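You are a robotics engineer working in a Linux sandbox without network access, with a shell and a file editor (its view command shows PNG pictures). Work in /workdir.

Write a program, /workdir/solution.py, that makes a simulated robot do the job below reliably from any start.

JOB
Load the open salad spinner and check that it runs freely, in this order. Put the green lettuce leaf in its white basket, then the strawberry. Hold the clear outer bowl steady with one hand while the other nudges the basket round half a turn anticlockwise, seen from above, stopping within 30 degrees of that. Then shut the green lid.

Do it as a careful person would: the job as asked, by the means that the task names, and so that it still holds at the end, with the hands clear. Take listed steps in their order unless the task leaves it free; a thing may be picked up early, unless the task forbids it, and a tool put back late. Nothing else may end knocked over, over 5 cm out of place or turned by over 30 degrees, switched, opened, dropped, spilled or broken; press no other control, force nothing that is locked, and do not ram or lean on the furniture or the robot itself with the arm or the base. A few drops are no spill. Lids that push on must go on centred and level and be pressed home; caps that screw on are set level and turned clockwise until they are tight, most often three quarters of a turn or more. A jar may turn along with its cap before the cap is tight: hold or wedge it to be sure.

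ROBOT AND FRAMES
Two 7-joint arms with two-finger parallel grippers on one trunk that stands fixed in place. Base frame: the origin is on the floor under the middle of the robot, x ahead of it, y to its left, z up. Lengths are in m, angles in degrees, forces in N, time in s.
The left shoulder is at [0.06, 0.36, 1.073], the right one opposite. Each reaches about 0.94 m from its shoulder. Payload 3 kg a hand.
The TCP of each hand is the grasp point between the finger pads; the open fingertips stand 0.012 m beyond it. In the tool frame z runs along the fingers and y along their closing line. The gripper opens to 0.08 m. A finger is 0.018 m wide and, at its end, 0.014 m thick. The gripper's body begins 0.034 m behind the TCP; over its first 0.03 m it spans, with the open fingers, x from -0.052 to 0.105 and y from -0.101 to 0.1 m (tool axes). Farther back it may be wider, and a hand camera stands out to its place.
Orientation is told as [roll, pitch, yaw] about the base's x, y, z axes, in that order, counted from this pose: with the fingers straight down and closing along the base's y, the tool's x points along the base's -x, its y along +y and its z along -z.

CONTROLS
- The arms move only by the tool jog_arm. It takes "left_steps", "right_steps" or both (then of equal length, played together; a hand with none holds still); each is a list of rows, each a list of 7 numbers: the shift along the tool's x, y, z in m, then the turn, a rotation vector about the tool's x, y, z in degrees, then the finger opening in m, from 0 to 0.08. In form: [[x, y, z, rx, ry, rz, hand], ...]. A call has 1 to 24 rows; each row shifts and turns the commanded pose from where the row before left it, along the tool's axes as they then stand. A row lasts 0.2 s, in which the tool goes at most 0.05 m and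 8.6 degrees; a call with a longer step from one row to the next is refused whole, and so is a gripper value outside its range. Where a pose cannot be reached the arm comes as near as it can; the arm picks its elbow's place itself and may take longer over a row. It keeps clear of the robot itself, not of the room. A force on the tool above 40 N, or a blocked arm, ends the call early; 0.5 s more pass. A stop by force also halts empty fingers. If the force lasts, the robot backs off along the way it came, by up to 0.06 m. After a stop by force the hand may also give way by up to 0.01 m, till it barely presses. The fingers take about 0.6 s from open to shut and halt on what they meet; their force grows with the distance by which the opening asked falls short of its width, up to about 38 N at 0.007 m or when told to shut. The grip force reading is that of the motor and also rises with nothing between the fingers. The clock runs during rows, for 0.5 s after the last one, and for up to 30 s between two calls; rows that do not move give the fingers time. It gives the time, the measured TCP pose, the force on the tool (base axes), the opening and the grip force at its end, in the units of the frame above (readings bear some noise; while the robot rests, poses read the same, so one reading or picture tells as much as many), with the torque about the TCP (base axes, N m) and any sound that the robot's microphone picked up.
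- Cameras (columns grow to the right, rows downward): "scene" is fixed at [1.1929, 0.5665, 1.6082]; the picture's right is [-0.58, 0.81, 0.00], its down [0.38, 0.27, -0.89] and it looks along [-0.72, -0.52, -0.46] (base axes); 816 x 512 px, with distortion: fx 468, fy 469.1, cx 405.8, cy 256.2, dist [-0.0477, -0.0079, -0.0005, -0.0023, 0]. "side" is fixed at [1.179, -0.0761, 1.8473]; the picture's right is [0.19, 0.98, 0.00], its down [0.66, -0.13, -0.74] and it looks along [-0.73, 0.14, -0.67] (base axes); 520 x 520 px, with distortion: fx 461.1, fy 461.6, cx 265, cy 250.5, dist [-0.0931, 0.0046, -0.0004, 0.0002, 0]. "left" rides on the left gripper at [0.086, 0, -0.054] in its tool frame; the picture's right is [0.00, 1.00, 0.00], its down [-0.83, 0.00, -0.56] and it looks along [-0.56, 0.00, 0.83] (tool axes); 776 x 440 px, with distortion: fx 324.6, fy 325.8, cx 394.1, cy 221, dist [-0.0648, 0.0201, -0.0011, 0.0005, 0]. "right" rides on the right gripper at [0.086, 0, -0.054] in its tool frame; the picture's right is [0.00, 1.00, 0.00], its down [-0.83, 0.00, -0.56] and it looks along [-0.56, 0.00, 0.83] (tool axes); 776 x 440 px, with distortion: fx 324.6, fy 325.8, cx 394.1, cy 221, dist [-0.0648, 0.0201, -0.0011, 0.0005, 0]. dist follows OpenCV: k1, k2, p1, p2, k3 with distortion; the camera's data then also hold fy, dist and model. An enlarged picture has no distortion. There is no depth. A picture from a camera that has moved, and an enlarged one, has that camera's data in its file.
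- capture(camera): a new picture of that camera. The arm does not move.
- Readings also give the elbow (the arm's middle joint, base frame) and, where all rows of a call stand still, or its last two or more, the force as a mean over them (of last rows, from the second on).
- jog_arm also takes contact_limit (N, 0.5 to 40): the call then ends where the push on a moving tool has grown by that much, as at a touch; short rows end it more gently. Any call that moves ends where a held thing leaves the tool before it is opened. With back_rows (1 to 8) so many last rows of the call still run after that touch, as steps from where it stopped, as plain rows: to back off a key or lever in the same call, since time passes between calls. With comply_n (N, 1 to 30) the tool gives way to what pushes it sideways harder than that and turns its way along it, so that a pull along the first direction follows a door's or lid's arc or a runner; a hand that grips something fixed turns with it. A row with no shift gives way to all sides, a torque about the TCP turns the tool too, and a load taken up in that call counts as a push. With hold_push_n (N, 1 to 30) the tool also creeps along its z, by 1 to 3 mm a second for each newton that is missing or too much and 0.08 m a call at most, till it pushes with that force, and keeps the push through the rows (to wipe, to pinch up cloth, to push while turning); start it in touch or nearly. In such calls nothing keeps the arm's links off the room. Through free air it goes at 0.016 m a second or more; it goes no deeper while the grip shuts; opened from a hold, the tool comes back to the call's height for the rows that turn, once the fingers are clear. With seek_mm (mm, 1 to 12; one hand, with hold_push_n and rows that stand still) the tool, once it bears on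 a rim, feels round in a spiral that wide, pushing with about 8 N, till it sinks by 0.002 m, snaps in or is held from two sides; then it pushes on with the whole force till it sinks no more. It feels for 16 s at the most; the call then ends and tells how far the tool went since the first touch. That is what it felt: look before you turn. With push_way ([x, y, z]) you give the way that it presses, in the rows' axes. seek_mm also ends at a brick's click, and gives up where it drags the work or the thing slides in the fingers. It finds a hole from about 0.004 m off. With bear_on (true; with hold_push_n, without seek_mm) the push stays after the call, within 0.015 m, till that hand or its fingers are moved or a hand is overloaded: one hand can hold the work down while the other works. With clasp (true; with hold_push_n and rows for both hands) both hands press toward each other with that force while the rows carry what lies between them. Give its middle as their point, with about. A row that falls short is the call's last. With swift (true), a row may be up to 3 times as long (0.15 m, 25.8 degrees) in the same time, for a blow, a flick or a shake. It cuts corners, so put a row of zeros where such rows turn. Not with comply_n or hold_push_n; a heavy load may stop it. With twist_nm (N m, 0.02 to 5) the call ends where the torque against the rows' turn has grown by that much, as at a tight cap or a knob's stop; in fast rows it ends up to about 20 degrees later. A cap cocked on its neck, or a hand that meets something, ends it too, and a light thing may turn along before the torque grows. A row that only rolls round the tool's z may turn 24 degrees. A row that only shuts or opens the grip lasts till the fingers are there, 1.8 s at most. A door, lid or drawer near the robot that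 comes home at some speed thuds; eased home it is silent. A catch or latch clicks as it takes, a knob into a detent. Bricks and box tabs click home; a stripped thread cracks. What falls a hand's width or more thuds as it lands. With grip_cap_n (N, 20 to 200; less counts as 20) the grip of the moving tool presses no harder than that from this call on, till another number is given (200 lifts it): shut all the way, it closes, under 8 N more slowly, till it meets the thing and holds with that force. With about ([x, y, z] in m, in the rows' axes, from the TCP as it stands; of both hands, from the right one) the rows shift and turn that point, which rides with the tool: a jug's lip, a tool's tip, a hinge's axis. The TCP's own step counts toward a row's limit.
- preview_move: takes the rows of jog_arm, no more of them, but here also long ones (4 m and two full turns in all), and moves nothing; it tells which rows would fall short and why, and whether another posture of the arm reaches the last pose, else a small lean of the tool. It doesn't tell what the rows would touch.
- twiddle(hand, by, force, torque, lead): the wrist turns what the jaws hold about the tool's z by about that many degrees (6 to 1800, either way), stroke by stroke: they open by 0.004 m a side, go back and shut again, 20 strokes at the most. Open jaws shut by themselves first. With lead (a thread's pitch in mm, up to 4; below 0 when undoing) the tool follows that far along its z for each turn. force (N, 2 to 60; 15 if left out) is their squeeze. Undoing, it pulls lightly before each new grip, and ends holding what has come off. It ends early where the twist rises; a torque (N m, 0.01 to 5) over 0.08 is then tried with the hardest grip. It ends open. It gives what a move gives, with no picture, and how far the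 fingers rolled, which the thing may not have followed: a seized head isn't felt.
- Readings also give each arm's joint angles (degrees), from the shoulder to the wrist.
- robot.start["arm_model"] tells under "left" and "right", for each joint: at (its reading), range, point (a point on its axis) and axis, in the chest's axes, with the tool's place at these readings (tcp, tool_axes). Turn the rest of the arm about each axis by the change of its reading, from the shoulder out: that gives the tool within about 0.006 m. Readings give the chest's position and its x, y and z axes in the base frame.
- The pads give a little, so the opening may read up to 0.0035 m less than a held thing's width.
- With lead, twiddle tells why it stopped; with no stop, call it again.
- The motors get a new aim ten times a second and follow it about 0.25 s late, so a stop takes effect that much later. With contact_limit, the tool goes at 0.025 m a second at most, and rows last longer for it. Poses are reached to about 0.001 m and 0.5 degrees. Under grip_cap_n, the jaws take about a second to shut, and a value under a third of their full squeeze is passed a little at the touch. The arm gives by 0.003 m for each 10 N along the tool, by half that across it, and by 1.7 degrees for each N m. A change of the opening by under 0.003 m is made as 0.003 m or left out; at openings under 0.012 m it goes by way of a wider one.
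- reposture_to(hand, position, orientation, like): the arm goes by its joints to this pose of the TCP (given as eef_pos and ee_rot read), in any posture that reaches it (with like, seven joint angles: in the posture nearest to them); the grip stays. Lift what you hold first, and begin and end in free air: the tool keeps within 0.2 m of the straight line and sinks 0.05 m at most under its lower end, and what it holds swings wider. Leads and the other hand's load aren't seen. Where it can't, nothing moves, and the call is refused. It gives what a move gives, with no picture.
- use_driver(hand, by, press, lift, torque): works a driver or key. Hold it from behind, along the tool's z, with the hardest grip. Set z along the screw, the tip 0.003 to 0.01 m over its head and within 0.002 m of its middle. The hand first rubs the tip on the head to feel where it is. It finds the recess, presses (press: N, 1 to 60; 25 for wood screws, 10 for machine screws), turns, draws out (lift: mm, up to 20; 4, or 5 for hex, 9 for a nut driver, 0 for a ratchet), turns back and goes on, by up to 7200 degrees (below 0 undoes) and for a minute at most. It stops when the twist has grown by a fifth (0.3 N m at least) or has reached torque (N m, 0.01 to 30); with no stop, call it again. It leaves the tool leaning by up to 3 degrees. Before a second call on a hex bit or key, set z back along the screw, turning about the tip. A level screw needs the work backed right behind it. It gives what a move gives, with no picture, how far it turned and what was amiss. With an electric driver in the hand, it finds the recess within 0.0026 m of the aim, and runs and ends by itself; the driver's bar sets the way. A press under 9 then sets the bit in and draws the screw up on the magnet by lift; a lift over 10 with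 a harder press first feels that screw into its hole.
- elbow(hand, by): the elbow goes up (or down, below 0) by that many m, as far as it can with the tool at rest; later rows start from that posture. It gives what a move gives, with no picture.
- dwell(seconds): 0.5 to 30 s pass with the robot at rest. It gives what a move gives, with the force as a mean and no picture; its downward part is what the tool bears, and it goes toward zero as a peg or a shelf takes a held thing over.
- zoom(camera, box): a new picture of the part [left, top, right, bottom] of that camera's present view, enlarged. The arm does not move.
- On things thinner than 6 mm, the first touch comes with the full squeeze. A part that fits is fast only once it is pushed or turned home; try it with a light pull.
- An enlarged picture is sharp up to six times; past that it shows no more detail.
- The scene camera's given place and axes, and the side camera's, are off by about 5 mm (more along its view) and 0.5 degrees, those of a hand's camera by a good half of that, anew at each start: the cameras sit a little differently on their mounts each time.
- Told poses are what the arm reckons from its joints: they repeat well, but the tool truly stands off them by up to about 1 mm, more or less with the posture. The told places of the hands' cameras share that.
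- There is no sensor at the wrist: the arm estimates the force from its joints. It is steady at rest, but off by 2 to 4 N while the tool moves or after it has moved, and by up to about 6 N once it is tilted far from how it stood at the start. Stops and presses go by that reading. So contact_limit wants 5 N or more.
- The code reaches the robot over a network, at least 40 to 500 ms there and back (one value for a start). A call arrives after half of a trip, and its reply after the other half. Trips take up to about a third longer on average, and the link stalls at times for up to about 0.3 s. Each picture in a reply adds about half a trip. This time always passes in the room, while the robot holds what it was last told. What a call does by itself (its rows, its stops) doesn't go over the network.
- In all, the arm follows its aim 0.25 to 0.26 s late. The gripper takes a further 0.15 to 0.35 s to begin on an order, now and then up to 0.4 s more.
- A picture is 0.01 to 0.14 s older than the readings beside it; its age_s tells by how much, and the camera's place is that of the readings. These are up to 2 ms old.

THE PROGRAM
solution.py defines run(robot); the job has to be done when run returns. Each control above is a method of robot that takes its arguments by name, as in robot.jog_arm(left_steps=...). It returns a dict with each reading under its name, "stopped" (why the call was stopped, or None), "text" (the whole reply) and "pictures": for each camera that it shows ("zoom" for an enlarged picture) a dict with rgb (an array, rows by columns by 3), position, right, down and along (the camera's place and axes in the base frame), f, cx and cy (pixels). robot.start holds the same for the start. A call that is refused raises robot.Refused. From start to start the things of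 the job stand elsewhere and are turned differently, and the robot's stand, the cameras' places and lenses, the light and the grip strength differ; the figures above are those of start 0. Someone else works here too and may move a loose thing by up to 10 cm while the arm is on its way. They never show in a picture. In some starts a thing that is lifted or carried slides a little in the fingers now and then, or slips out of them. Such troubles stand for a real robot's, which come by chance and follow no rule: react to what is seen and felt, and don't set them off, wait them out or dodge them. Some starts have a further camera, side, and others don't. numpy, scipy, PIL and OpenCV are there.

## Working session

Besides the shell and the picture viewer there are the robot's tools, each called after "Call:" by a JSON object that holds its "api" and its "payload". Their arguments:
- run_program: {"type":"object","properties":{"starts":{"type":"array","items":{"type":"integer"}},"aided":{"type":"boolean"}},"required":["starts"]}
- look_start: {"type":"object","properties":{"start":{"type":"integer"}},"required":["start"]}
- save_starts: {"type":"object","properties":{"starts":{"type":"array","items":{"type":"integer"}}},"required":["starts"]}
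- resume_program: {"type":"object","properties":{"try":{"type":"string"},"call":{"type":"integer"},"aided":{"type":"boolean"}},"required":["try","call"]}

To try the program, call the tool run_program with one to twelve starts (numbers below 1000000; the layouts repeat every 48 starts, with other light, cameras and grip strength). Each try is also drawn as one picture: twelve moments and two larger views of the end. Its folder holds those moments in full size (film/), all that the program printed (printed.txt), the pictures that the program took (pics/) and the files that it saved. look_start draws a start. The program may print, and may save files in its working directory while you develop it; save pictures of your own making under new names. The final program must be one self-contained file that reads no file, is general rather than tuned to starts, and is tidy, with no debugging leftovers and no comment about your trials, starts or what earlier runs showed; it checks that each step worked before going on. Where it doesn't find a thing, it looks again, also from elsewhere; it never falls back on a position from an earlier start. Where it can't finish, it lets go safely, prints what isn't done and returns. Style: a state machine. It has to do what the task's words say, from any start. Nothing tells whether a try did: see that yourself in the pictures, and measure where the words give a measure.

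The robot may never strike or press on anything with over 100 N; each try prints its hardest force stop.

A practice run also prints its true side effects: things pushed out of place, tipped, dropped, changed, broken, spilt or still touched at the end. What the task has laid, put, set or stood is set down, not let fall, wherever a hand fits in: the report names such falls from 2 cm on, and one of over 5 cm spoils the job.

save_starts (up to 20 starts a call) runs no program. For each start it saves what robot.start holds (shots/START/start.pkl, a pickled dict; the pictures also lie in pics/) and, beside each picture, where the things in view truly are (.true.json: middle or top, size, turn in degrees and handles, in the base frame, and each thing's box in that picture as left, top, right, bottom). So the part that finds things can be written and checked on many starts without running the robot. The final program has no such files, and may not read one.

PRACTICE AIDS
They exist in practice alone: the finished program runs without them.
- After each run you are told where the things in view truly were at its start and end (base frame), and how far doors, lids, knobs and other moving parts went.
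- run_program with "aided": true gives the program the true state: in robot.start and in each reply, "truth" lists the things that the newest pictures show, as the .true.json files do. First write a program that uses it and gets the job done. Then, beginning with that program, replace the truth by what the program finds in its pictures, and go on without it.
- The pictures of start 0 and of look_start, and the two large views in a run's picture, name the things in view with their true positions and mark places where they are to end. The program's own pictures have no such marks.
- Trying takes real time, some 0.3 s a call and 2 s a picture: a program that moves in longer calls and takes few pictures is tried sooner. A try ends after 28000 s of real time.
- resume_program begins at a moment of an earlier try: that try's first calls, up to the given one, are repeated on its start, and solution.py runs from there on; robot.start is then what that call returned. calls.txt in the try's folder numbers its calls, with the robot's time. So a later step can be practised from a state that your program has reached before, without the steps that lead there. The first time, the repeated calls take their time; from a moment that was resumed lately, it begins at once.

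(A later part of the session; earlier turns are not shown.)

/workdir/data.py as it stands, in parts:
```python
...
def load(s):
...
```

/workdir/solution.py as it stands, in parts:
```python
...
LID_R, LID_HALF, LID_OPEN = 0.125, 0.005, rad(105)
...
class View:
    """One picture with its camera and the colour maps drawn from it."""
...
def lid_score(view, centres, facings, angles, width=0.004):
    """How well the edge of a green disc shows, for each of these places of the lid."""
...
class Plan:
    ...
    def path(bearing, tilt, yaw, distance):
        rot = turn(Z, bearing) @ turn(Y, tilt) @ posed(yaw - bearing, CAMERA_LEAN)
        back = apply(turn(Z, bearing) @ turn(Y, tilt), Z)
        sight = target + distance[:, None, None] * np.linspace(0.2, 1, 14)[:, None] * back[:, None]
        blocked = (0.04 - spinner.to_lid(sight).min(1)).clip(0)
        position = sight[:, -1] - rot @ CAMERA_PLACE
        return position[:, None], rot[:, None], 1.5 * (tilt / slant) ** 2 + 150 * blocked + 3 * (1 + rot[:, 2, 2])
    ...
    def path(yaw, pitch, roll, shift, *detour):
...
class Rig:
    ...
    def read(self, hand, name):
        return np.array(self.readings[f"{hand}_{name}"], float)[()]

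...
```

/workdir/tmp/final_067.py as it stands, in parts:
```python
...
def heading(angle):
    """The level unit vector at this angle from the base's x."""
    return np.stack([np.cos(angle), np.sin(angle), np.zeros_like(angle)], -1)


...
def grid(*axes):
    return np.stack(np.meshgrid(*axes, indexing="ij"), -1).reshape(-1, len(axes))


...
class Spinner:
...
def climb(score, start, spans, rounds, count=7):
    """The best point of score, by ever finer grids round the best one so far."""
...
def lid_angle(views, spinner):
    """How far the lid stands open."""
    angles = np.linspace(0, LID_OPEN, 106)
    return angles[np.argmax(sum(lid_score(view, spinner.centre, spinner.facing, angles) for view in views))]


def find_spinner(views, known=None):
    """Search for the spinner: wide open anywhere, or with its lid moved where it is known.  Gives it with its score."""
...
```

```bash
cd /workdir && sed -n 115,347p solution.py; sed -n 1069,1150p solution.py
```

```text
def lid_frame(centre, facing, angle):
    """Hinge point, and the axes from hinge to tab, along the hinge and out of the lid's top."""
    out, angle = heading(facing), np.asarray(angle)[..., None]
    hinge = centre + HINGE_R * out + HINGE_Z * Z
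    radial = np.sin(angle) * Z - np.cos(angle) * out
    return hinge, radial, np.cross(out, Z), np.cos(angle) * Z + np.sin(angle) * out


@dataclass(frozen=True)
class Spinner:
    centre: np.ndarray                # the basket's axis, at z = 0
    facing: float                     # the direction from there to the hinge
    lid: float = LID_OPEN

    def frame(self, angle=None):
        return lid_frame(self.centre, self.facing, self.lid if angle is None else angle)

    def is_like(self, other):
        return (norm(self.centre - other.centre) < 0.012 and abs(wrap(self.facing - other.facing)) < rad(4)
                and abs(self.lid - other.lid) < rad(4))

    def to_bowl(self, points):
        d = points - self.centre
        section = np.stack([np.hypot(d[..., 0], d[..., 1]), d[..., 2]], -1)
        outer = to_segment(section, (0.098, COUNTER_Z), (RIM_R + 0.001, RIM_Z - 0.003))
        inner = to_segment(section, (0.083, FLOOR_Z), (RING_R, RING_TOP - 0.003))
        return np.minimum(outer, inner) - 0.004

    def to_lid(self, points, angle=None):
        """Distance to the lid with its hinge, tab and crank."""
        hinge, *axes = self.frame(angle)
        r, s, n = (np.einsum("...i,...i->...", points - hinge, axis) for axis in axes)
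        s, from_middle = np.abs(s), np.hypot(r - HINGE_R, s)
        return np.minimum.reduce([
            to_box(from_middle - LID_R, np.abs(n) - LID_HALF - 0.001),
            to_box(np.abs(r - HINGE_R) - (TAB_END - HINGE_R), s - TAB_WIDTH / 2, np.abs(n) - LID_HALF),
            to_box(np.hypot(r, n) - 0.018, s - 0.033),
            to_box(np.abs(r - 0.11) - 0.048, s - 0.022, np.abs(n - 0.017) - 0.016),
            to_box(np.hypot(r - 0.075, s) - 0.018, np.abs(n - 0.05) - 0.05)])

    def outlines(self):
        """Point sets whose hulls cover the opaque green parts, with some room to spare."""
        hinge, *axes = self.frame()
        a = np.linspace(0, 2 * np.pi, 24)
        disc = np.c_[HINGE_R + (LID_R + 0.008) * np.cos(a), (LID_R + 0.008) * np.sin(a), 0 * a]
        parts = (np.r_[disc + 0.012 * Z, disc - 0.012 * Z],
                 grid((0.25, TAB_END + 0.012), (-0.036, 0.036), (-0.014, 0.014)),
                 grid((-0.034, 0.02), (-0.042, 0.042), (-0.024, 0.024)))
        return [hinge + part @ np.array(axes) for part in parts]


# ---------------------------------------------------------------- vision

# Where the dark pad meets the light finger, on the open finger at +y (tool frame).
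PAD_EDGES = np.array([[[0.0062, 0.05074, 0.0072], [0.0062, 0.05082, -0.0036]],
                      [[0.0062, 0.04724, -0.0068], [0.0062, 0.04224, -0.0118]]])


class View:
    """One picture with its camera and the colour maps drawn from it."""

    def __init__(self, picture, shift=0.0, fixed=False):
        self.position = np.asarray(picture["position"]) + shift
        self.axes = np.array([picture[k] for k in ("right", "down", "along")])
        self.focal = np.array([picture["f"], picture.get("fy", picture["f"])])
        self.middle = np.array([picture["cx"], picture["cy"]])
        self.dist = np.array(picture.get("dist", np.zeros(5)), float)
        self.fixed = fixed
        self.rgb = cv2.GaussianBlur(np.asarray(picture["rgb"], np.float32), (0, 0), 0.7)
        hue, saturation, value = cv2.split(cv2.cvtColor(self.rgb, cv2.COLOR_RGB2HSV))
        self.light = np.log(self.rgb.min(2) + 15)
        self.green = (np.clip((32 - np.abs(hue - 94)) / 6, 0, 1) * np.clip((saturation - 0.2) / 0.12, 0, 1)
                      * np.clip((value - 35) / 20, 0, 1))
        self.leafy = (np.abs(hue - 88) < 26) & (saturation > 0.3) & (value > 70)
        self.sepals = (np.abs(hue - 95) < 35) & (saturation > 0.42) & (value > 25)
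        self.red = ((hue < 9) | (hue > 340)) & (saturation > 0.5) & (value > 50)

    def colour_of(self, food):
        return self.leafy if food is LEAF else self.red

    def project(self, points):
        """Pixel places of points; those out of the lens's field land far outside the picture."""
        d = (points - self.position) @ self.axes.T
        depth = np.maximum(d[..., 2], 1e-3)
        x, y = d[..., 0] / depth, d[..., 1] / depth
        r2 = np.minimum(x * x + y * y, 2.5)
        k1, k2, p1, p2, k3 = self.dist
        scale = 1 + r2 * (k1 + r2 * (k2 + r2 * k3))
        inside = r2 < 2.5
        bent = np.stack([x * scale + inside * (2 * p1 * x * y + p2 * (r2 + 2 * x * x)),
                         y * scale + inside * (2 * p2 * x * y + p1 * (r2 + 2 * y * y))], -1)
        return np.clip(self.middle + self.focal * bent, -2e4, 2e4)

    def rays(self, pixels):
        """Directions through pixels, of unit depth."""
        matrix = np.array([[self.focal[0], 0, self.middle[0]], [0, self.focal[1], self.middle[1]], [0, 0, 1]])
        flat = cv2.undistortPoints(np.asarray(pixels, float).reshape(-1, 1, 2), matrix, self.dist)[:, 0]
        return np.c_[flat, np.ones(len(flat))] @ self.axes

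    def shows(self, pixels):
        return ((pixels > 1) & (pixels < np.array(self.light.shape[::-1]) - 2)).all(-1)

    @staticmethod
    def sample(image, pixels):
        return map_coordinates(image, [pixels[..., 1], pixels[..., 0]], output=np.float32, order=1, mode="nearest")

    def across(self, points, tangents):
        """Pixel places of points on a curve, and the curve's unit normals in the picture."""
        pixels = self.project(points)
        way = unit(self.project(points + 1e-3 * tangents) - pixels)
        return pixels, np.stack([way[..., 1], -way[..., 0]], -1)

    def pixels_for(self, size, points):
        return np.maximum(size * self.focal[0] / norm(points - self.position), 1.5)[..., None]


def climb(score, start, spans, rounds, count=7):
    """The best point of score, by ever finer grids round the best one so far."""
    best, spans = np.array(start, float), np.array(spans, float)
    for _ in range(rounds):
        tried = best + grid(*(np.linspace(-s, s, count) for s in spans))
        values = score(tried)
        best, spans = tried[np.argmax(values)], spans * 3 / count
    return best, values.max()


def mount_error(picture, position, rot):
    """How far a hand's camera sits from its told place (tool axes), from the look of the open fingers."""
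    view = View(picture)
    along = np.linspace(0, 1, 10)[:, None, None]
    edge = (PAD_EDGES[:, 0] + along * np.diff(PAD_EDGES, axis=1)[:, 0]).reshape(-1, 3)
    way = np.tile(unit(np.diff(PAD_EDGES, axis=1)[:, 0]), (10, 1))
    points, tangents = (np.r_[v, v * (1, -1, 1)] for v in (edge, way))
    side = np.sign(points[:, 1:2])

    def score(shifts):
        pixels, normal = view.across(position + (points - shifts[:, None]) @ rot.T, tangents @ rot.T)
        step = (view.sample(view.light, pixels + 1.2 * side * normal)
                - view.sample(view.light, pixels - 1.2 * side * normal))
        return np.tanh(step / 0.6).mean(1)

    rough, _ = climb(score, np.zeros(3), [0.009] * 3, 1, count=31)
    shift, value = climb(score, rough, [0.0008] * 3, 3)
    return shift if value > 0.45 else np.zeros(3)


def ring_score(view, centres, width=0.0038):
    """How well a thin white ring shows round each of these axes."""
    a = np.linspace(0, 2 * np.pi, 72, endpoint=False)
    points = centres[:, None] + RING_R * heading(a) + RING_Z * Z
    pixels, normal = view.across(points, heading(a + np.pi / 2))
    aside = normal * view.pixels_for(width, points)
    on, before, after = (view.sample(view.light, pixels + k * aside) for k in (0, -1, 1))
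    return (np.tanh((on - np.maximum(before, after)) / 0.25).clip(0) * view.shows(pixels)).mean(1)


def lid_score(view, centres, facings, angles, width=0.004):
    """How well the edge of a green disc shows, for each of these places of the lid."""
    hinge, radial, lateral, top = (v[..., None, :] for v in lid_frame(centres, facings, angles))
    a = np.linspace(0.25, 2 * np.pi - 0.25, 48)[:, None]
    middle, out = hinge + HINGE_R * radial, np.cos(a) * radial + np.sin(a) * lateral
    sight = middle + LID_R * out - view.position
    face = -np.sign((sight * out).sum(-1) * (sight * top).sum(-1))[..., None]
    points = middle + LID_R * out + face * LID_HALF * top
    pixels, normal = view.across(points, np.cos(a) * lateral - np.sin(a) * radial)
    normal *= np.sign(((pixels - view.project(middle)) * normal).sum(-1))[..., None]
    score = 0
    for k in (0.5, 1.0):
        aside = k * normal * view.pixels_for(width, points)
        score = score + view.sample(view.green, pixels - aside) - view.sample(view.green, pixels + aside)
    return (score / 2 * view.shows(pixels)).mean(-1)


def fit_spinner(views, guess, span, swing):
    """The spinner's place near a guess that suits the pictures best, and its score."""
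    def score(tried, width):
        centres = tried * (1, 1, 0)
        return sum((0.5 if view.fixed else 1.0) * (lid_score(view, centres, tried[:, 2], guess.lid, width)
                                                   + 2 * ring_score(view, centres)) for view in views)

    best, _ = climb(lambda t: score(t, span / 2), [*guess.centre[:2], guess.facing], [span, span, swing], 2)
    best, value = climb(lambda t: score(t, 0.004), best, [span / 3, span / 3, swing / 3], 3)
    return Spinner(best * (1, 1, 0), wrap(best[2]), guess.lid), value


def lid_angle(views, spinner):
    """How far the lid stands open."""
    angles = np.linspace(0, LID_OPEN, 106)
    return angles[np.argmax(sum(lid_score(view, spinner.centre, spinner.facing, angles) for view in views))]


def find_spinner(views, known=None):
    """Search for the spinner: wide open anywhere, or with its lid moved where it is known.  Gives it with its score."""
    hinge, radial, _, _ = lid_frame(np.zeros(3), 0.0, LID_OPEN)
    setback, _, height = hinge + HINGE_R * radial
    middles = grid(np.arange(0.1, 1.2, 0.02), np.arange(-1.0, 1.0, 0.02), [height])
    votes = sum(view.sample(view.green, view.project(middles)) * view.shows(view.project(middles)) for view in views)
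    middles = middles[votes >= min(0.5 * votes.max(), 1.5)][:1500]
    facings = np.tile(np.linspace(-np.pi, np.pi, 30, endpoint=False), len(middles))
    centres = np.repeat(middles, 30, 0) * (1, 1, 0) - setback * heading(facings)
    scores = sum(lid_score(view, centres, facings, LID_OPEN, 0.025) for view in views)
    fits = []
    for lid, doubt in ((known.lid, 0.0), (lid_angle(views, known), 0.1)) if known else ():
        spinner, score = fit_spinner(views, replace(known, lid=lid), 0.012, rad(4))
        fits.append((spinner, score - doubt))
    for _ in range(4):
        i = np.argmax(scores)
        fits.append(fit_spinner(views, Spinner(centres[i], facings[i]), 0.03, rad(10)))
        scores[norm(centres - centres[i]) < 0.06] = -np.inf
    return max(fits, key=lambda fit: fit[1])


def centre_on_ring(view, spinner):
    """The spinner with its axis set right from a close picture, or None where the ring does not show there."""
    def score(tried):
        return ring_score(view, np.c_[tried, np.zeros(len(tried))])

    rough, _ = climb(score, spinner.centre[:2], [0.018] * 2, 1, count=25)
    best, value = climb(score, rough, [0.002] * 2, 3)
    if value > 0.15 and norm(best - spinner.centre[:2]) < 0.015:
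        return replace(spinner, centre=np.r_[best, 0])
    return None


def face_by_lid(view, spinner):
    """The spinner with its facing set right from a close picture, or None where the lid's edge does not show there."""
    (facing,), value = climb(lambda tried: lid_score(view, spinner.centre, tried[:, 0], spinner.lid),
                             [spinner.facing], [rad(5)], 2, count=21)
    return replace(spinner, facing=facing) if value > 0.1 else None


class Job:
    """A state machine: each state does one step, checks it, and gives the next state."""

    def __init__(self, robot):
        self.rig = Rig(robot)
        self.rng = np.random.default_rng(0)
        self.views = self.rig.first_views
        self.spinner = None
        self.lying = {}               # where each food was last seen on the counter
        self.clear_spots = []         # places on the counter that are known to be free of other things
        self.grasp = None             # the plan by which the food in hand was taken
        self.load = ()                # spheres round that food (tool frame)
        self.holder = None            # the hand on the bowl's rim
        self.next_plan = None         # what one state has planned for the next
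        self.way_out = {}             # for each hand that is among things, the poses that lead out
        self.loaded = []              # the food that has been seen in the basket
        self.set_down = set()         # the food that a hand has let go of there, as opposed to fallen in
        self.contents = self.contents_at_first = None
        self.turned = 0.0
        self.leeway = LEEWAY          # shrinks after a bump, and grows with each attempt that fails

    def run(self):
        state, visits = self.survey, Counter()
        while state:
            visits[state, self.food] += 1
            if visits[state, self.food] > PATIENCE:
                state = self.give_up
            try:
                state = state()
            except (Trouble, self.rig.robot.Refused) as trouble:
                print(f"{state.__name__}: {trouble}")
                state = None if state == self.give_up else self.recover
        undone = [f"putting the {food.name} in the basket" for food in (LEAF, BERRY) if food not in self.loaded]
        undone += [f"setting the {food.name} down (it fell in)" for food in self.loaded if food not in self.set_down]
        undone += ["turning the basket"] * self.needs_turn + ["shutting the lid"] * (not self.lid_shut)
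        print("Not done: " + ", ".join(undone) + "." if undone else "The job is done.")

    @property
    def food(self):
        """The food whose turn it is."""
        return next((food for food in (LEAF, BERRY) if food not in self.loaded), None)

    @property
    def needs_turn(self):
        return bool(abs(self.turned - np.pi) > rad(15))

    @property
    def lid_shut(self):
        return self.spinner is not None and self.spinner.lid < rad(20)

    # ------------------------------------------------------------ moving

    def world(self, hand, other_postures=None, without=None):
        other = self.rig.arms[OTHER[hand]]
        outline = other.outline(self.rig.posture(other.hand) if other_postures is None else other_postures)
        lying = [ball for food, seen in self.lying.items() if food is not without for ball in food.balls(seen)]
        return World(self.rig.arms[hand], outline, self.spinner, lying, self.clear_spots)

    def plan(self, hand, move, beside=None, present=None, without=None):
        """The best plan for a move, with the other arm at rest or in the postures beside."""
        world = self.world(hand, resting(self.rig.arms[OTHER[hand]]) if beside is None else beside, without)
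        plan = search(world, move, self.rig.posture(hand) if present is None else present, self.rng)
        return plan

    def adapt(self, plan, move, tolerance, without=None):
        """A plan like this one that suits the move as it now is, and the posture that the arm has taken."""
        world, present = self.world(plan.hand, without=without), self.rig.posture(plan.hand)
        same = assess(world, move, plan.numbers[None], present[None], present, 8)[0]
        if same.fault > plan.fault + tolerance:
            same = min(same, refine(world, move, [same], present, self.rng, spread=0.03), key=lambda plan: plan.rank)
        if not same.usable or same.cost > plan.cost + 1:
            same = min(same, search(world, move, present, self.rng), key=lambda plan: plan.rank)
        return same

    def travel(self, hand, goal):
        """Take an arm through free air to a posture."""
        arm, start = self.rig.arms[hand], self.rig.posture(hand)
        if effort(goal - start) < 0.02:
            return
        load = self.load if self.carries(hand) else ()
        chain = route(self.world(hand), start, goal, self.rng, self.rig.opening[hand], load)
        if chain is None:
```

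```bash
cd /workdir && cat > tmp/lidchk.py <<'E'
import sys, json, glob, numpy as np
sys.path.insert(0,'/workdir')
from PIL import Image
import solution as S
def V(f):
    p=json.load(open(f[:-3]+'json')); p['rgb']=np.array(Image.open(f).convert('RGB'))
    return S.View(p, fixed=('scene' in f or 'side' in f))
d='runs/068_start1047/pics/'
names=['212_scene','213_side','214_left','215_right','219_left']
vs=[V(d+n+'.png') for n in names]
ang=np.linspace(0,S.LID_OPEN,106)
for c,f in (((0.729,0.013),114+90),((0.727,0.013),117+90),((0.727,0.013),120+90)):
    print(c,f)
    tot=0
    for n,v in zip(names,vs):
        s=S.lid_score(v,np.r_[c,0],np.radians(f),ang); tot=tot+s
        print('  ',n,np.argmax(s),round(s.max(),2),round(s[0],2))
    print('   sum',np.argmax(tot),tot.max().round(2),tot[0].round(2))
E
python tmp/lidchk.py; sed -n 945,1066p solution.py
```

```text
(0.729, 0.013) 204
   212_scene 20 0.01 -0.04
   213_side 0 0.21 0.21
   214_left 0 0.22 0.22
   215_right 0 0.0 0.0
   219_left 1 0.3 0.3
   sum 0 0.68 0.68
(0.727, 0.013) 207
   212_scene 19 0.01 -0.06
   213_side 0 0.12 0.12
   214_left 0 0.16 0.16
   215_right 0 0.0 0.0
   219_left 1 0.35 0.33
   sum 0 0.56 0.56
(0.727, 0.013) 210
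   212_scene 19 0.01 -0.06
   213_side 0 0.12 0.12
   214_left 0 0.15 0.15
   215_right 0 0.0 0.0
   219_left 1 0.35 0.32
   sum 0 0.53 0.53
    """The turn from one rotation to another, as a rotation vector in the first one's axes."""
    return Rotation.from_matrix(rot.T @ other).as_rotvec(degrees=True)


class Rig:
    """The robot, with its newest readings and what its hands were last told."""

    def __init__(self, robot):
        self.robot, self.readings = robot, robot.start
        pictures = robot.start["pictures"]
        self.arms = {hand: Arm(hand, robot.start) for hand in HANDS}
        self.told = {hand: self.pose(hand) for hand in HANDS}
        self.opening = {hand: min(self.gap(hand), 0.08) for hand in HANDS}
        self.mounts = {hand: mount_error(pictures[hand], *self.pose(hand)) for hand in HANDS}
        self.fixed_cameras = [camera for camera in pictures if camera not in HANDS]
        self.first_views = [self.view_of(camera, picture) for camera, picture in pictures.items()]

    def read(self, hand, name):
        return np.array(self.readings[f"{hand}_{name}"], float)[()]

    def pose(self, hand):
        rot = Rotation.from_euler("xyz", self.read(hand, "ee_rot"), degrees=True).as_matrix()
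        return self.read(hand, "eef_pos"), rot @ FINGERS_DOWN

    def gap(self, hand):
        return self.read(hand, "finger_gap")

    def posture(self, hand):
        return rad(self.read(hand, "joint angles"))

    def view_of(self, camera, picture):
        if camera in HANDS:
            return View(picture, self.pose(camera)[1] @ self.mounts[camera])
        return View(picture, fixed=True)

    def view(self, camera):
        reply = self.robot.capture(camera=camera)
        return self.view_of(camera, reply["pictures"][camera])

    def fixed_views(self):
        return [self.view(camera) for camera in self.fixed_cameras]

    def call(self, hand, goal, control, /, **arguments):
        """Run a control that takes a hand to a pose.  Gives why it did not get there, or None."""
        self.readings = getattr(self.robot, control)(**arguments)
        position, rot = self.pose(hand)
        off = norm(position - goal[0]) + 0.0017 * norm(degrees_between(rot, goal[1]))
        why = self.readings["stopped"] or (f"the {hand} hand fell short" if off > 0.012 else None)
        self.told[hand] = (position, rot) if why else goal
        return why

    def jog(self, hand, positions, rots, step=0.025, **options):
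        """Take a hand along straight lines through these poses.  Gives why it stopped, or None."""
        here, facing = self.told[hand]
        rows = []
        for position, rot in zip(positions, rots):
            count = int(max(norm(position - here) / step, norm(degrees_between(facing, rot)) / 5)) + 1
            for left in range(count, 0, -1):
                shift = ((position - here) @ facing / left).round(4)
                swing = (degrees_between(facing, rot) / left).round(1)
                here, facing = here + facing @ shift, facing @ Rotation.from_rotvec(swing, degrees=True).as_matrix()
                rows.append(([*shift.tolist(), *swing.tolist(), self.opening[hand]], (here, facing)))
        for first in range(0, len(rows), 24):
            steps, poses = zip(*rows[first:first + 24])
            why = self.call(hand, poses[-1], "jog_arm", **{f"{hand}_steps": list(steps)}, **options)
            if why:
                return why
        return None

    def move(self, hand, positions, rots, **options):
        """As jog, where nothing should stop the hand."""
        why = self.jog(hand, positions, rots, **options)
        if why:
            raise Trouble(why)

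    def grip(self, hand, opening):
        """Set the fingers' opening, with the grip capped as low as it goes.  Gives the grip force."""
        self.opening[hand] = float(np.clip(opening, 0, 0.08))
        rows = [[0.0] * 6 + [self.opening[hand]]] * 3
        self.call(hand, self.told[hand], "jog_arm", grip_cap_n=20, **{f"{hand}_steps": rows})
        return self.read(hand, "grasp_force")

    def narrow(self, hand):
        """Close the fingers by their smallest step, which a slightly smaller order is rounded up to.

        Gives the grip force: where there is any, as a mean of several readings.
        """
        forces = [self.grip(hand, self.gap(hand) - JAW_STEP + 0.0004)]
        while 0.4 < np.mean(forces) < 2.5 and len(forces) < 5:
            self.readings = self.robot.dwell(seconds=0.5)
            forces.append(self.read(hand, "grasp_force"))
        return np.mean(forces)

    def swing(self, hand, q, retries=3):
        """Take an arm to a nearby posture by a straight joint move: in halves if refused, and on after a slip."""
        position, rot = self.arms[hand].pose(q)
        orientation = Rotation.from_matrix(rot @ FINGERS_DOWN).as_euler("xyz", degrees=True)
        try:
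            why = self.call(hand, (position, rot), "reposture_to", hand=hand, position=position.tolist(),
                            orientation=orientation.tolist(), like=np.degrees(q).tolist())
        except self.robot.Refused:
            if not retries:
                raise
            self.swing(hand, (self.posture(hand) + q) / 2, retries - 1)
            return self.swing(hand, q, retries - 1)
        if why and SLIP in why and retries:
            self.swing(hand, q, retries - 1)
        elif why:
            raise Trouble(why)


# ---------------------------------------------------------------- the job

OTHER = {"left": "right", "right": "left"}
TOUCH = 6.0                           # N: what stops a guarded move
GENTLE = 1.2                          # N: a grip that holds the food, well short of denting it
FAINT = 0.8                           # N: the least grip force that tells of something between the fingers
LEEWAY = 0.05                         # how far a hand that takes food may at first reach past what is known to be free
LEEWAY_STEP = 0.005
PATIENCE = 20                         # how often a state may be entered, for each food and after them
LOOKOUTS = [(hand, outward) for outward in (0, -30, 35) for hand in HANDS]
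SURROUNDINGS = np.array([(0, 0.25, 0), (0, -0.25, 0), (0, 0.45, 0), (0, -0.45, 0), (-0.2, 0, 0), (0.2, 0, 0)])
```

```bash
cd /workdir && cat > tmp/lidchk.py <<'E'
import sys, json, glob, numpy as np
sys.path.insert(0,'/workdir')
from PIL import Image
import solution as S
np.set_printoptions(linewidth=200,precision=2,suppress=True)
def V(f):
    p=json.load(open(f[:-3]+'json')); p['rgb']=np.array(Image.open(f).convert('RGB'))
    return S.View(p, fixed=('scene' in f or 'side' in f))
d='runs/068_start1047/pics/'
names=['212_scene','213_side','214_left','215_right','219_left']
vs=[V(d+n+'.png') for n in names]
ang=np.linspace(0,S.LID_OPEN,106)
for n,v in zip(names,vs):
    print(n, S.lid_score(v,np.r_[0.727,0.013,0],np.radians(207),ang)[::5])
for dx in np.arange(-0.012,0.0121,0.003):
    row=[]
    for dy in np.arange(-0.012,0.0121,0.003):
        t=sum(S.lid_score(v,np.r_[0.729+dx,0.013+dy,0],np.radians(207),ang) for v in vs)
        row.append(f'{np.argmax(t):3d}/{t.max():.2f}')
    print(round(dx,3),row)
for f in sorted(glob.glob(d+'*.json'))[-22:]:
    p=json.load(open(f)); print(f[-16:], np.round(p['position'],3), np.round(p['along'],2))
E
python tmp/lidchk.py
```

```text
212_scene [-0.06 -0.    0.    0.    0.01 -0.01 -0.01 -0.   -0.   -0.   -0.    0.    0.    0.    0.    0.    0.    0.    0.    0.    0.    0.  ]
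213_side [ 0.12  0.09  0.05  0.04  0.04  0.02  0.01 -0.    0.    0.02  0.03  0.02  0.02 -0.02 -0.02 -0.01 -0.    0.01  0.   -0.01 -0.02 -0.03]
214_left [ 0.16 -0.05 -0.01  0.    0.    0.    0.    0.    0.    0.    0.    0.    0.    0.    0.    0.    0.    0.    0.    0.    0.    0.  ]
215_right [0. 0. 0. 0. 0. 0. 0. 0. 0. 0. 0. 0. 0. 0. 0. 0. 0. 0. 0. 0. 0. 0.]
219_left [ 0.33  0.05 -0.04 -0.04 -0.04 -0.04 -0.02 -0.   -0.   -0.01 -0.01  0.02  0.01  0.    0.   -0.02 -0.02 -0.02 -0.01 -0.   -0.   -0.  ]
-0.012 ['  2/0.06', '  3/0.11', '  4/0.14', '  4/0.14', '  4/0.13', '  5/0.20', '  5/0.25', '  0/0.18', '  0/0.20']
-0.009 ['  2/0.09', '  3/0.10', '  3/0.14', '  3/0.14', '  3/0.18', '  0/0.25', '  0/0.29', '  0/0.23', '  0/0.20']
-0.006 ['  1/0.10', '  2/0.08', '  2/0.11', '  2/0.18', '  3/0.31', '  0/0.34', '  0/0.33', '  0/0.25', '  0/0.18']
-0.003 ['  1/0.16', '  1/0.13', ' 45/0.08', '  2/0.17', '  0/0.45', '  0/0.46', '  0/0.39', '  0/0.32', '  0/0.24']
-0.0 ['  1/0.18', '  2/0.14', '  2/0.10', '  0/0.30', '  0/0.67', '  0/0.69', '  0/0.57', '  0/0.45', '  0/0.33']
0.003 ['  3/0.16', '  3/0.16', '  3/0.17', '  0/0.33', '  0/0.68', '  0/0.76', '  0/0.66', '  0/0.52', '  1/0.42']
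0.006 ['  4/0.14', '  4/0.14', '  3/0.19', '  3/0.33', '  0/0.51', '  0/0.60', '  0/0.60', '  0/0.51', '  1/0.46']
0.009 ['  5/0.13', '  5/0.13', '  3/0.19', '  4/0.38', '  4/0.46', '  0/0.40', '  0/0.46', '  0/0.44', '  1/0.44']
0.012 ['  7/0.11', '  6/0.12', '  3/0.20', '  6/0.37', '  6/0.43', '  6/0.38', '  0/0.35', '  0/0.33', '  1/0.38']
cs/091_left.json [0.72 0.29 1.08] [ 0.53  0.3  -0.79]
cs/094_left.json [0.73 0.28 1.  ] [ 0.51  0.38 -0.77]
cs/133_left.json [0.64 0.01 1.14] [ 0.41 -0.3  -0.86]
cs/140_left.json [ 0.71 -0.01  1.21] [ 0.04  0.07 -1.  ]
s/150_right.json [ 0.81 -0.16  1.09] [-0.83  0.37 -0.41]
s/191_right.json [0.74 0.   1.34] [-0.04  0.02 -1.  ]
cs/201_left.json [ 0.45 -0.11  1.4 ] [ 0.63  0.21 -0.74]
s/212_scene.json [1.13 0.79 1.41] [-0.52 -0.8  -0.29]
cs/213_side.json [ 1.2  -0.14  2.  ] [-0.6   0.14 -0.79]
cs/214_left.json [0.89 0.1  1.16] [-0.19 -0.18 -0.97]
s/215_right.json [ 0.19 -0.54  1.52] [ 0.33 -0.47 -0.82]
cs/219_left.json [0.58 0.24 1.38] [ 0.32 -0.53 -0.79]
cs/224_left.json [0.72 0.02 1.39] [ 0.24  0.03 -0.97]
s/225_scene.json [1.13 0.79 1.41] [-0.52 -0.8  -0.29]
cs/226_side.json [ 1.2  -0.14  2.  ] [-0.6   0.14 -0.79]
s/227_scene.json [1.13 0.79 1.41] [-0.52 -0.8  -0.29]
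cs/228_side.json [ 1.2  -0.14  2.  ] [-0.6   0.14 -0.79]
cs/229_left.json [0.72 0.02 1.39] [ 0.24  0.02 -0.97]
s/230_right.json [ 0.19 -0.54  1.52] [ 0.33 -0.47 -0.82]
cs/235_left.json [0.28 0.36 1.52] [ 0.58  0.   -0.82]
s/240_right.json [ 0.28 -0.36  1.52] [ 0.57 -0.   -0.82]
cs/246_left.json [0.25 0.25 1.52] [ 0.5  -0.29 -0.82]
```

```bash
cd /workdir; ls runs/068_start1047 runs/068_start1047/film; ls runs | sed 's/_start.*//' | sort | uniq -c | tail -22; cat build.py; grep -n "lid_angle" -r src; grep -n "def grid" -A3 src/a_base.py
```

```text
runs/068_start1047:
calls.txt
film
film.png
pics
printed.txt
solution.py

runs/068_start1047/film:
00_0s.png
01_28s.png
02_52s.png
03_75s.png
04_98s.png
05_126s.png
06_148s.png
07_185s.png
08_246s.png
09_308s.png
10_369s.png
11_404s.png
      1 045
      1 046
      8 047
     12 048
      1 050
      4 051
     12 052
     12 053
      5 054
      1 056
      1 057
     10 058
      1 059
      4 060
      1 061
     10 062
      8 063
     12 064
     12 065
      2 066
     12 067
     12 068
import sys,glob,re
dev='final' not in sys.argv
fs=sorted(glob.glob('/workdir/src/*.py'))
s=''.join(open(f).read() for f in fs if dev or not f.endswith('z_dev.py'))
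if not dev: s=''.join(l for l in s.splitlines(True) if not l.rstrip().endswith('# dev'))
open('/workdir/solution.py','w').write(s); compile(s,'s','exec'); print(len(s.splitlines()),'lines')
src/b_vision.py:135:def lid_angle(views, spinner):
src/b_vision.py:152:    for lid, doubt in ((known.lid, 0.0), (lid_angle(views, known), 0.1)) if known else ():
src/f_job.py:459:        self.spinner = replace(self.spinner, lid=lid_angle(views, self.spinner))
src/f_job.py:461:        self.spinner = replace(self.spinner, lid=lid_angle(views + [view] * bool(view), self.spinner))
96:def grid(*axes):
97-    return np.stack(np.meshgrid(*axes, indexing="ij"), -1).reshape(-1, len(axes))
98-
99-
```

```bash
cd /workdir && cat > tmp/lidtest.py <<'E'
import sys, json, glob, os, time, numpy as np
os.environ['OMP_NUM_THREADS']='1'
sys.path.insert(0,'/workdir')
from PIL import Image
from multiprocessing import Pool
import importlib.util
sp=importlib.util.spec_from_file_location('S','tmp/final_067.py'); S=importlib.util.module_from_spec(sp); sys.modules['S']=S; sp.loader.exec_module(S)
def V(f):
    p=json.load(open(f[:-3]+'json')); p['rgb']=np.array(Image.open(f).convert('RGB'))
    return S.View(p, fixed=('scene' in f or 'side' in f))
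def new(views, spinner):
    angles=np.linspace(0,S.LID_OPEN,106)
    slides=np.linspace(-0.008,0.008,5)
    centres=spinner.centre+S.grid(slides,slides,[0])[:,None]
    return angles[np.argmax(sum(S.lid_score(v,centres,spinner.facing,angles) for v in views).max(0))]
def one(d):
    fs=sorted(glob.glob(d+'/pics/*.png'))
    rng=np.random.default_rng(1)
    first=[V(f) for f in fs if os.path.basename(f).startswith('000')]
    op,sc=S.find_spinner(first)
    i=max(j for j,f in enumerate(fs) if f.endswith('_scene.png'))
    if '1047' in d: i=[j for j,f in enumerate(fs) if '212_scene' in f][0]; last=[V(f) for f in fs[i:i+5]]
    else: last=[V(f) for f in fs[i:]]
    best,val=S.climb(lambda t: sum(S.lid_score(v,t*(1,1,0),op.facing,0.0,0.008) for v in last),[*op.centre[:2],0],[0.03,0.03,0],3,count=13)
    sh=S.Spinner(best*(1,1,0),op.facing,0.0)
    out=[]
    for k in range(12):
        dc=np.r_[S.heading(rng.uniform(0,7))[:2]*rng.uniform(0.003,0.014),0]; df=np.radians(rng.uniform(-4,4))
        a=S.Spinner(sh.centre+dc,sh.facing+df,0.0); b=S.Spinner(op.centre+dc,op.facing+df)
        t=time.time(); n=new(last,a); t=time.time()-t
        out.append(np.r_[np.degrees([S.lid_angle(last,a),n,S.lid_angle(last[:-1],a),new(last[:-1],a),S.lid_angle(first,b),new(first,b)]),t])
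    return d,sc,val,np.array(out)
if __name__=='__main__':
    ds=[d for r in ('064','065','067','068') for d in sorted(glob.glob(f'runs/{r}_start*'))]
    R=Pool(os.cpu_count()).map(one,ds)
    A=np.concatenate([r[3] for r in R])
    print(len(A),'shut read as >20: old',(A[:,0]>20).sum(),'new',(A[:,1]>20).sum(),'| without last look: old',(A[:,2]>20).sum(),'new',(A[:,3]>20).sum())
    print('shut max new',A[:,1].max(),'open read <95: old',(A[:,4]<95).sum(),'new',(A[:,5]<95).sum(),'open read <20: old',(A[:,4]<20).sum(),'new',(A[:,5]<20).sum(),'time',A[:,6].mean())
    print(np.percentile(A[:,4],[1,10,50]),np.percentile(A[:,5],[1,10,50]))
    for d,sc,val,o in R:
        if (o[:,1]>20).any() or (o[:,5]<95).any(): print(d,round(sc,2),round(val,2),o[:,1].round(),o[:,5].round())
E
time python tmp/lidtest.py
```

```text
576 shut read as >20: old 4 new 0 | without last look: old 8 new 0
shut max new 5.0 open read <95: old 11 new 0 open read <20: old 0 new 0 time 0.26425445700685185
[ 92.5 101.  104. ] [ 99.  102.5 105. ]
real	4m19.460s
user	7m35.327s
sys	0m48.503s
```

```bash
cd /workdir && python - <<'E'
p='src/b_vision.py'; s=open(p).read()
old='''    """How far the lid stands open."""
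    angles = np.linspace(0, LID_OPEN, 106)
    return angles[np.argmax(sum(lid_score(view, spinner.centre, spinner.facing, angles) for view in views))]
'''
new='''    """How far the lid stands open, also where the spinner has slid a little."""
    angles, slides = np.linspace(0, LID_OPEN, 106), np.linspace(-0.008, 0.008, 5)
    centres = spinner.centre + grid(slides, slides, [0])[:, None]
    return angles[np.argmax(sum(lid_score(view, centres, spinner.facing, angles) for view in views).max(0))]
'''
assert s.count(old)==1
open(p,'w').write(s.replace(old,new))
E
python build.py final && diff tmp/final_067.py solution.py; cp solution.py tmp/final_069.py; awk 'length>120' solution.py | wc -l; grep -n "open(\|truth\|pickle\|# dev" solution.py
```

```text
1541 lines
303,305c303,306
<     """How far the lid stands open."""
<     angles = np.linspace(0, LID_OPEN, 106)
<     return angles[np.argmax(sum(lid_score(view, spinner.centre, spinner.facing, angles) for view in views))]
---
>     """How far the lid stands open, also where the spinner has slid a little."""
>     angles, slides = np.linspace(0, LID_OPEN, 106), np.linspace(-0.008, 0.008, 5)
>     centres = spinner.centre + grid(slides, slides, [0])[:, None]
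>     return angles[np.argmax(sum(lid_score(view, centres, spinner.facing, angles) for view in views).max(0))]
0
```

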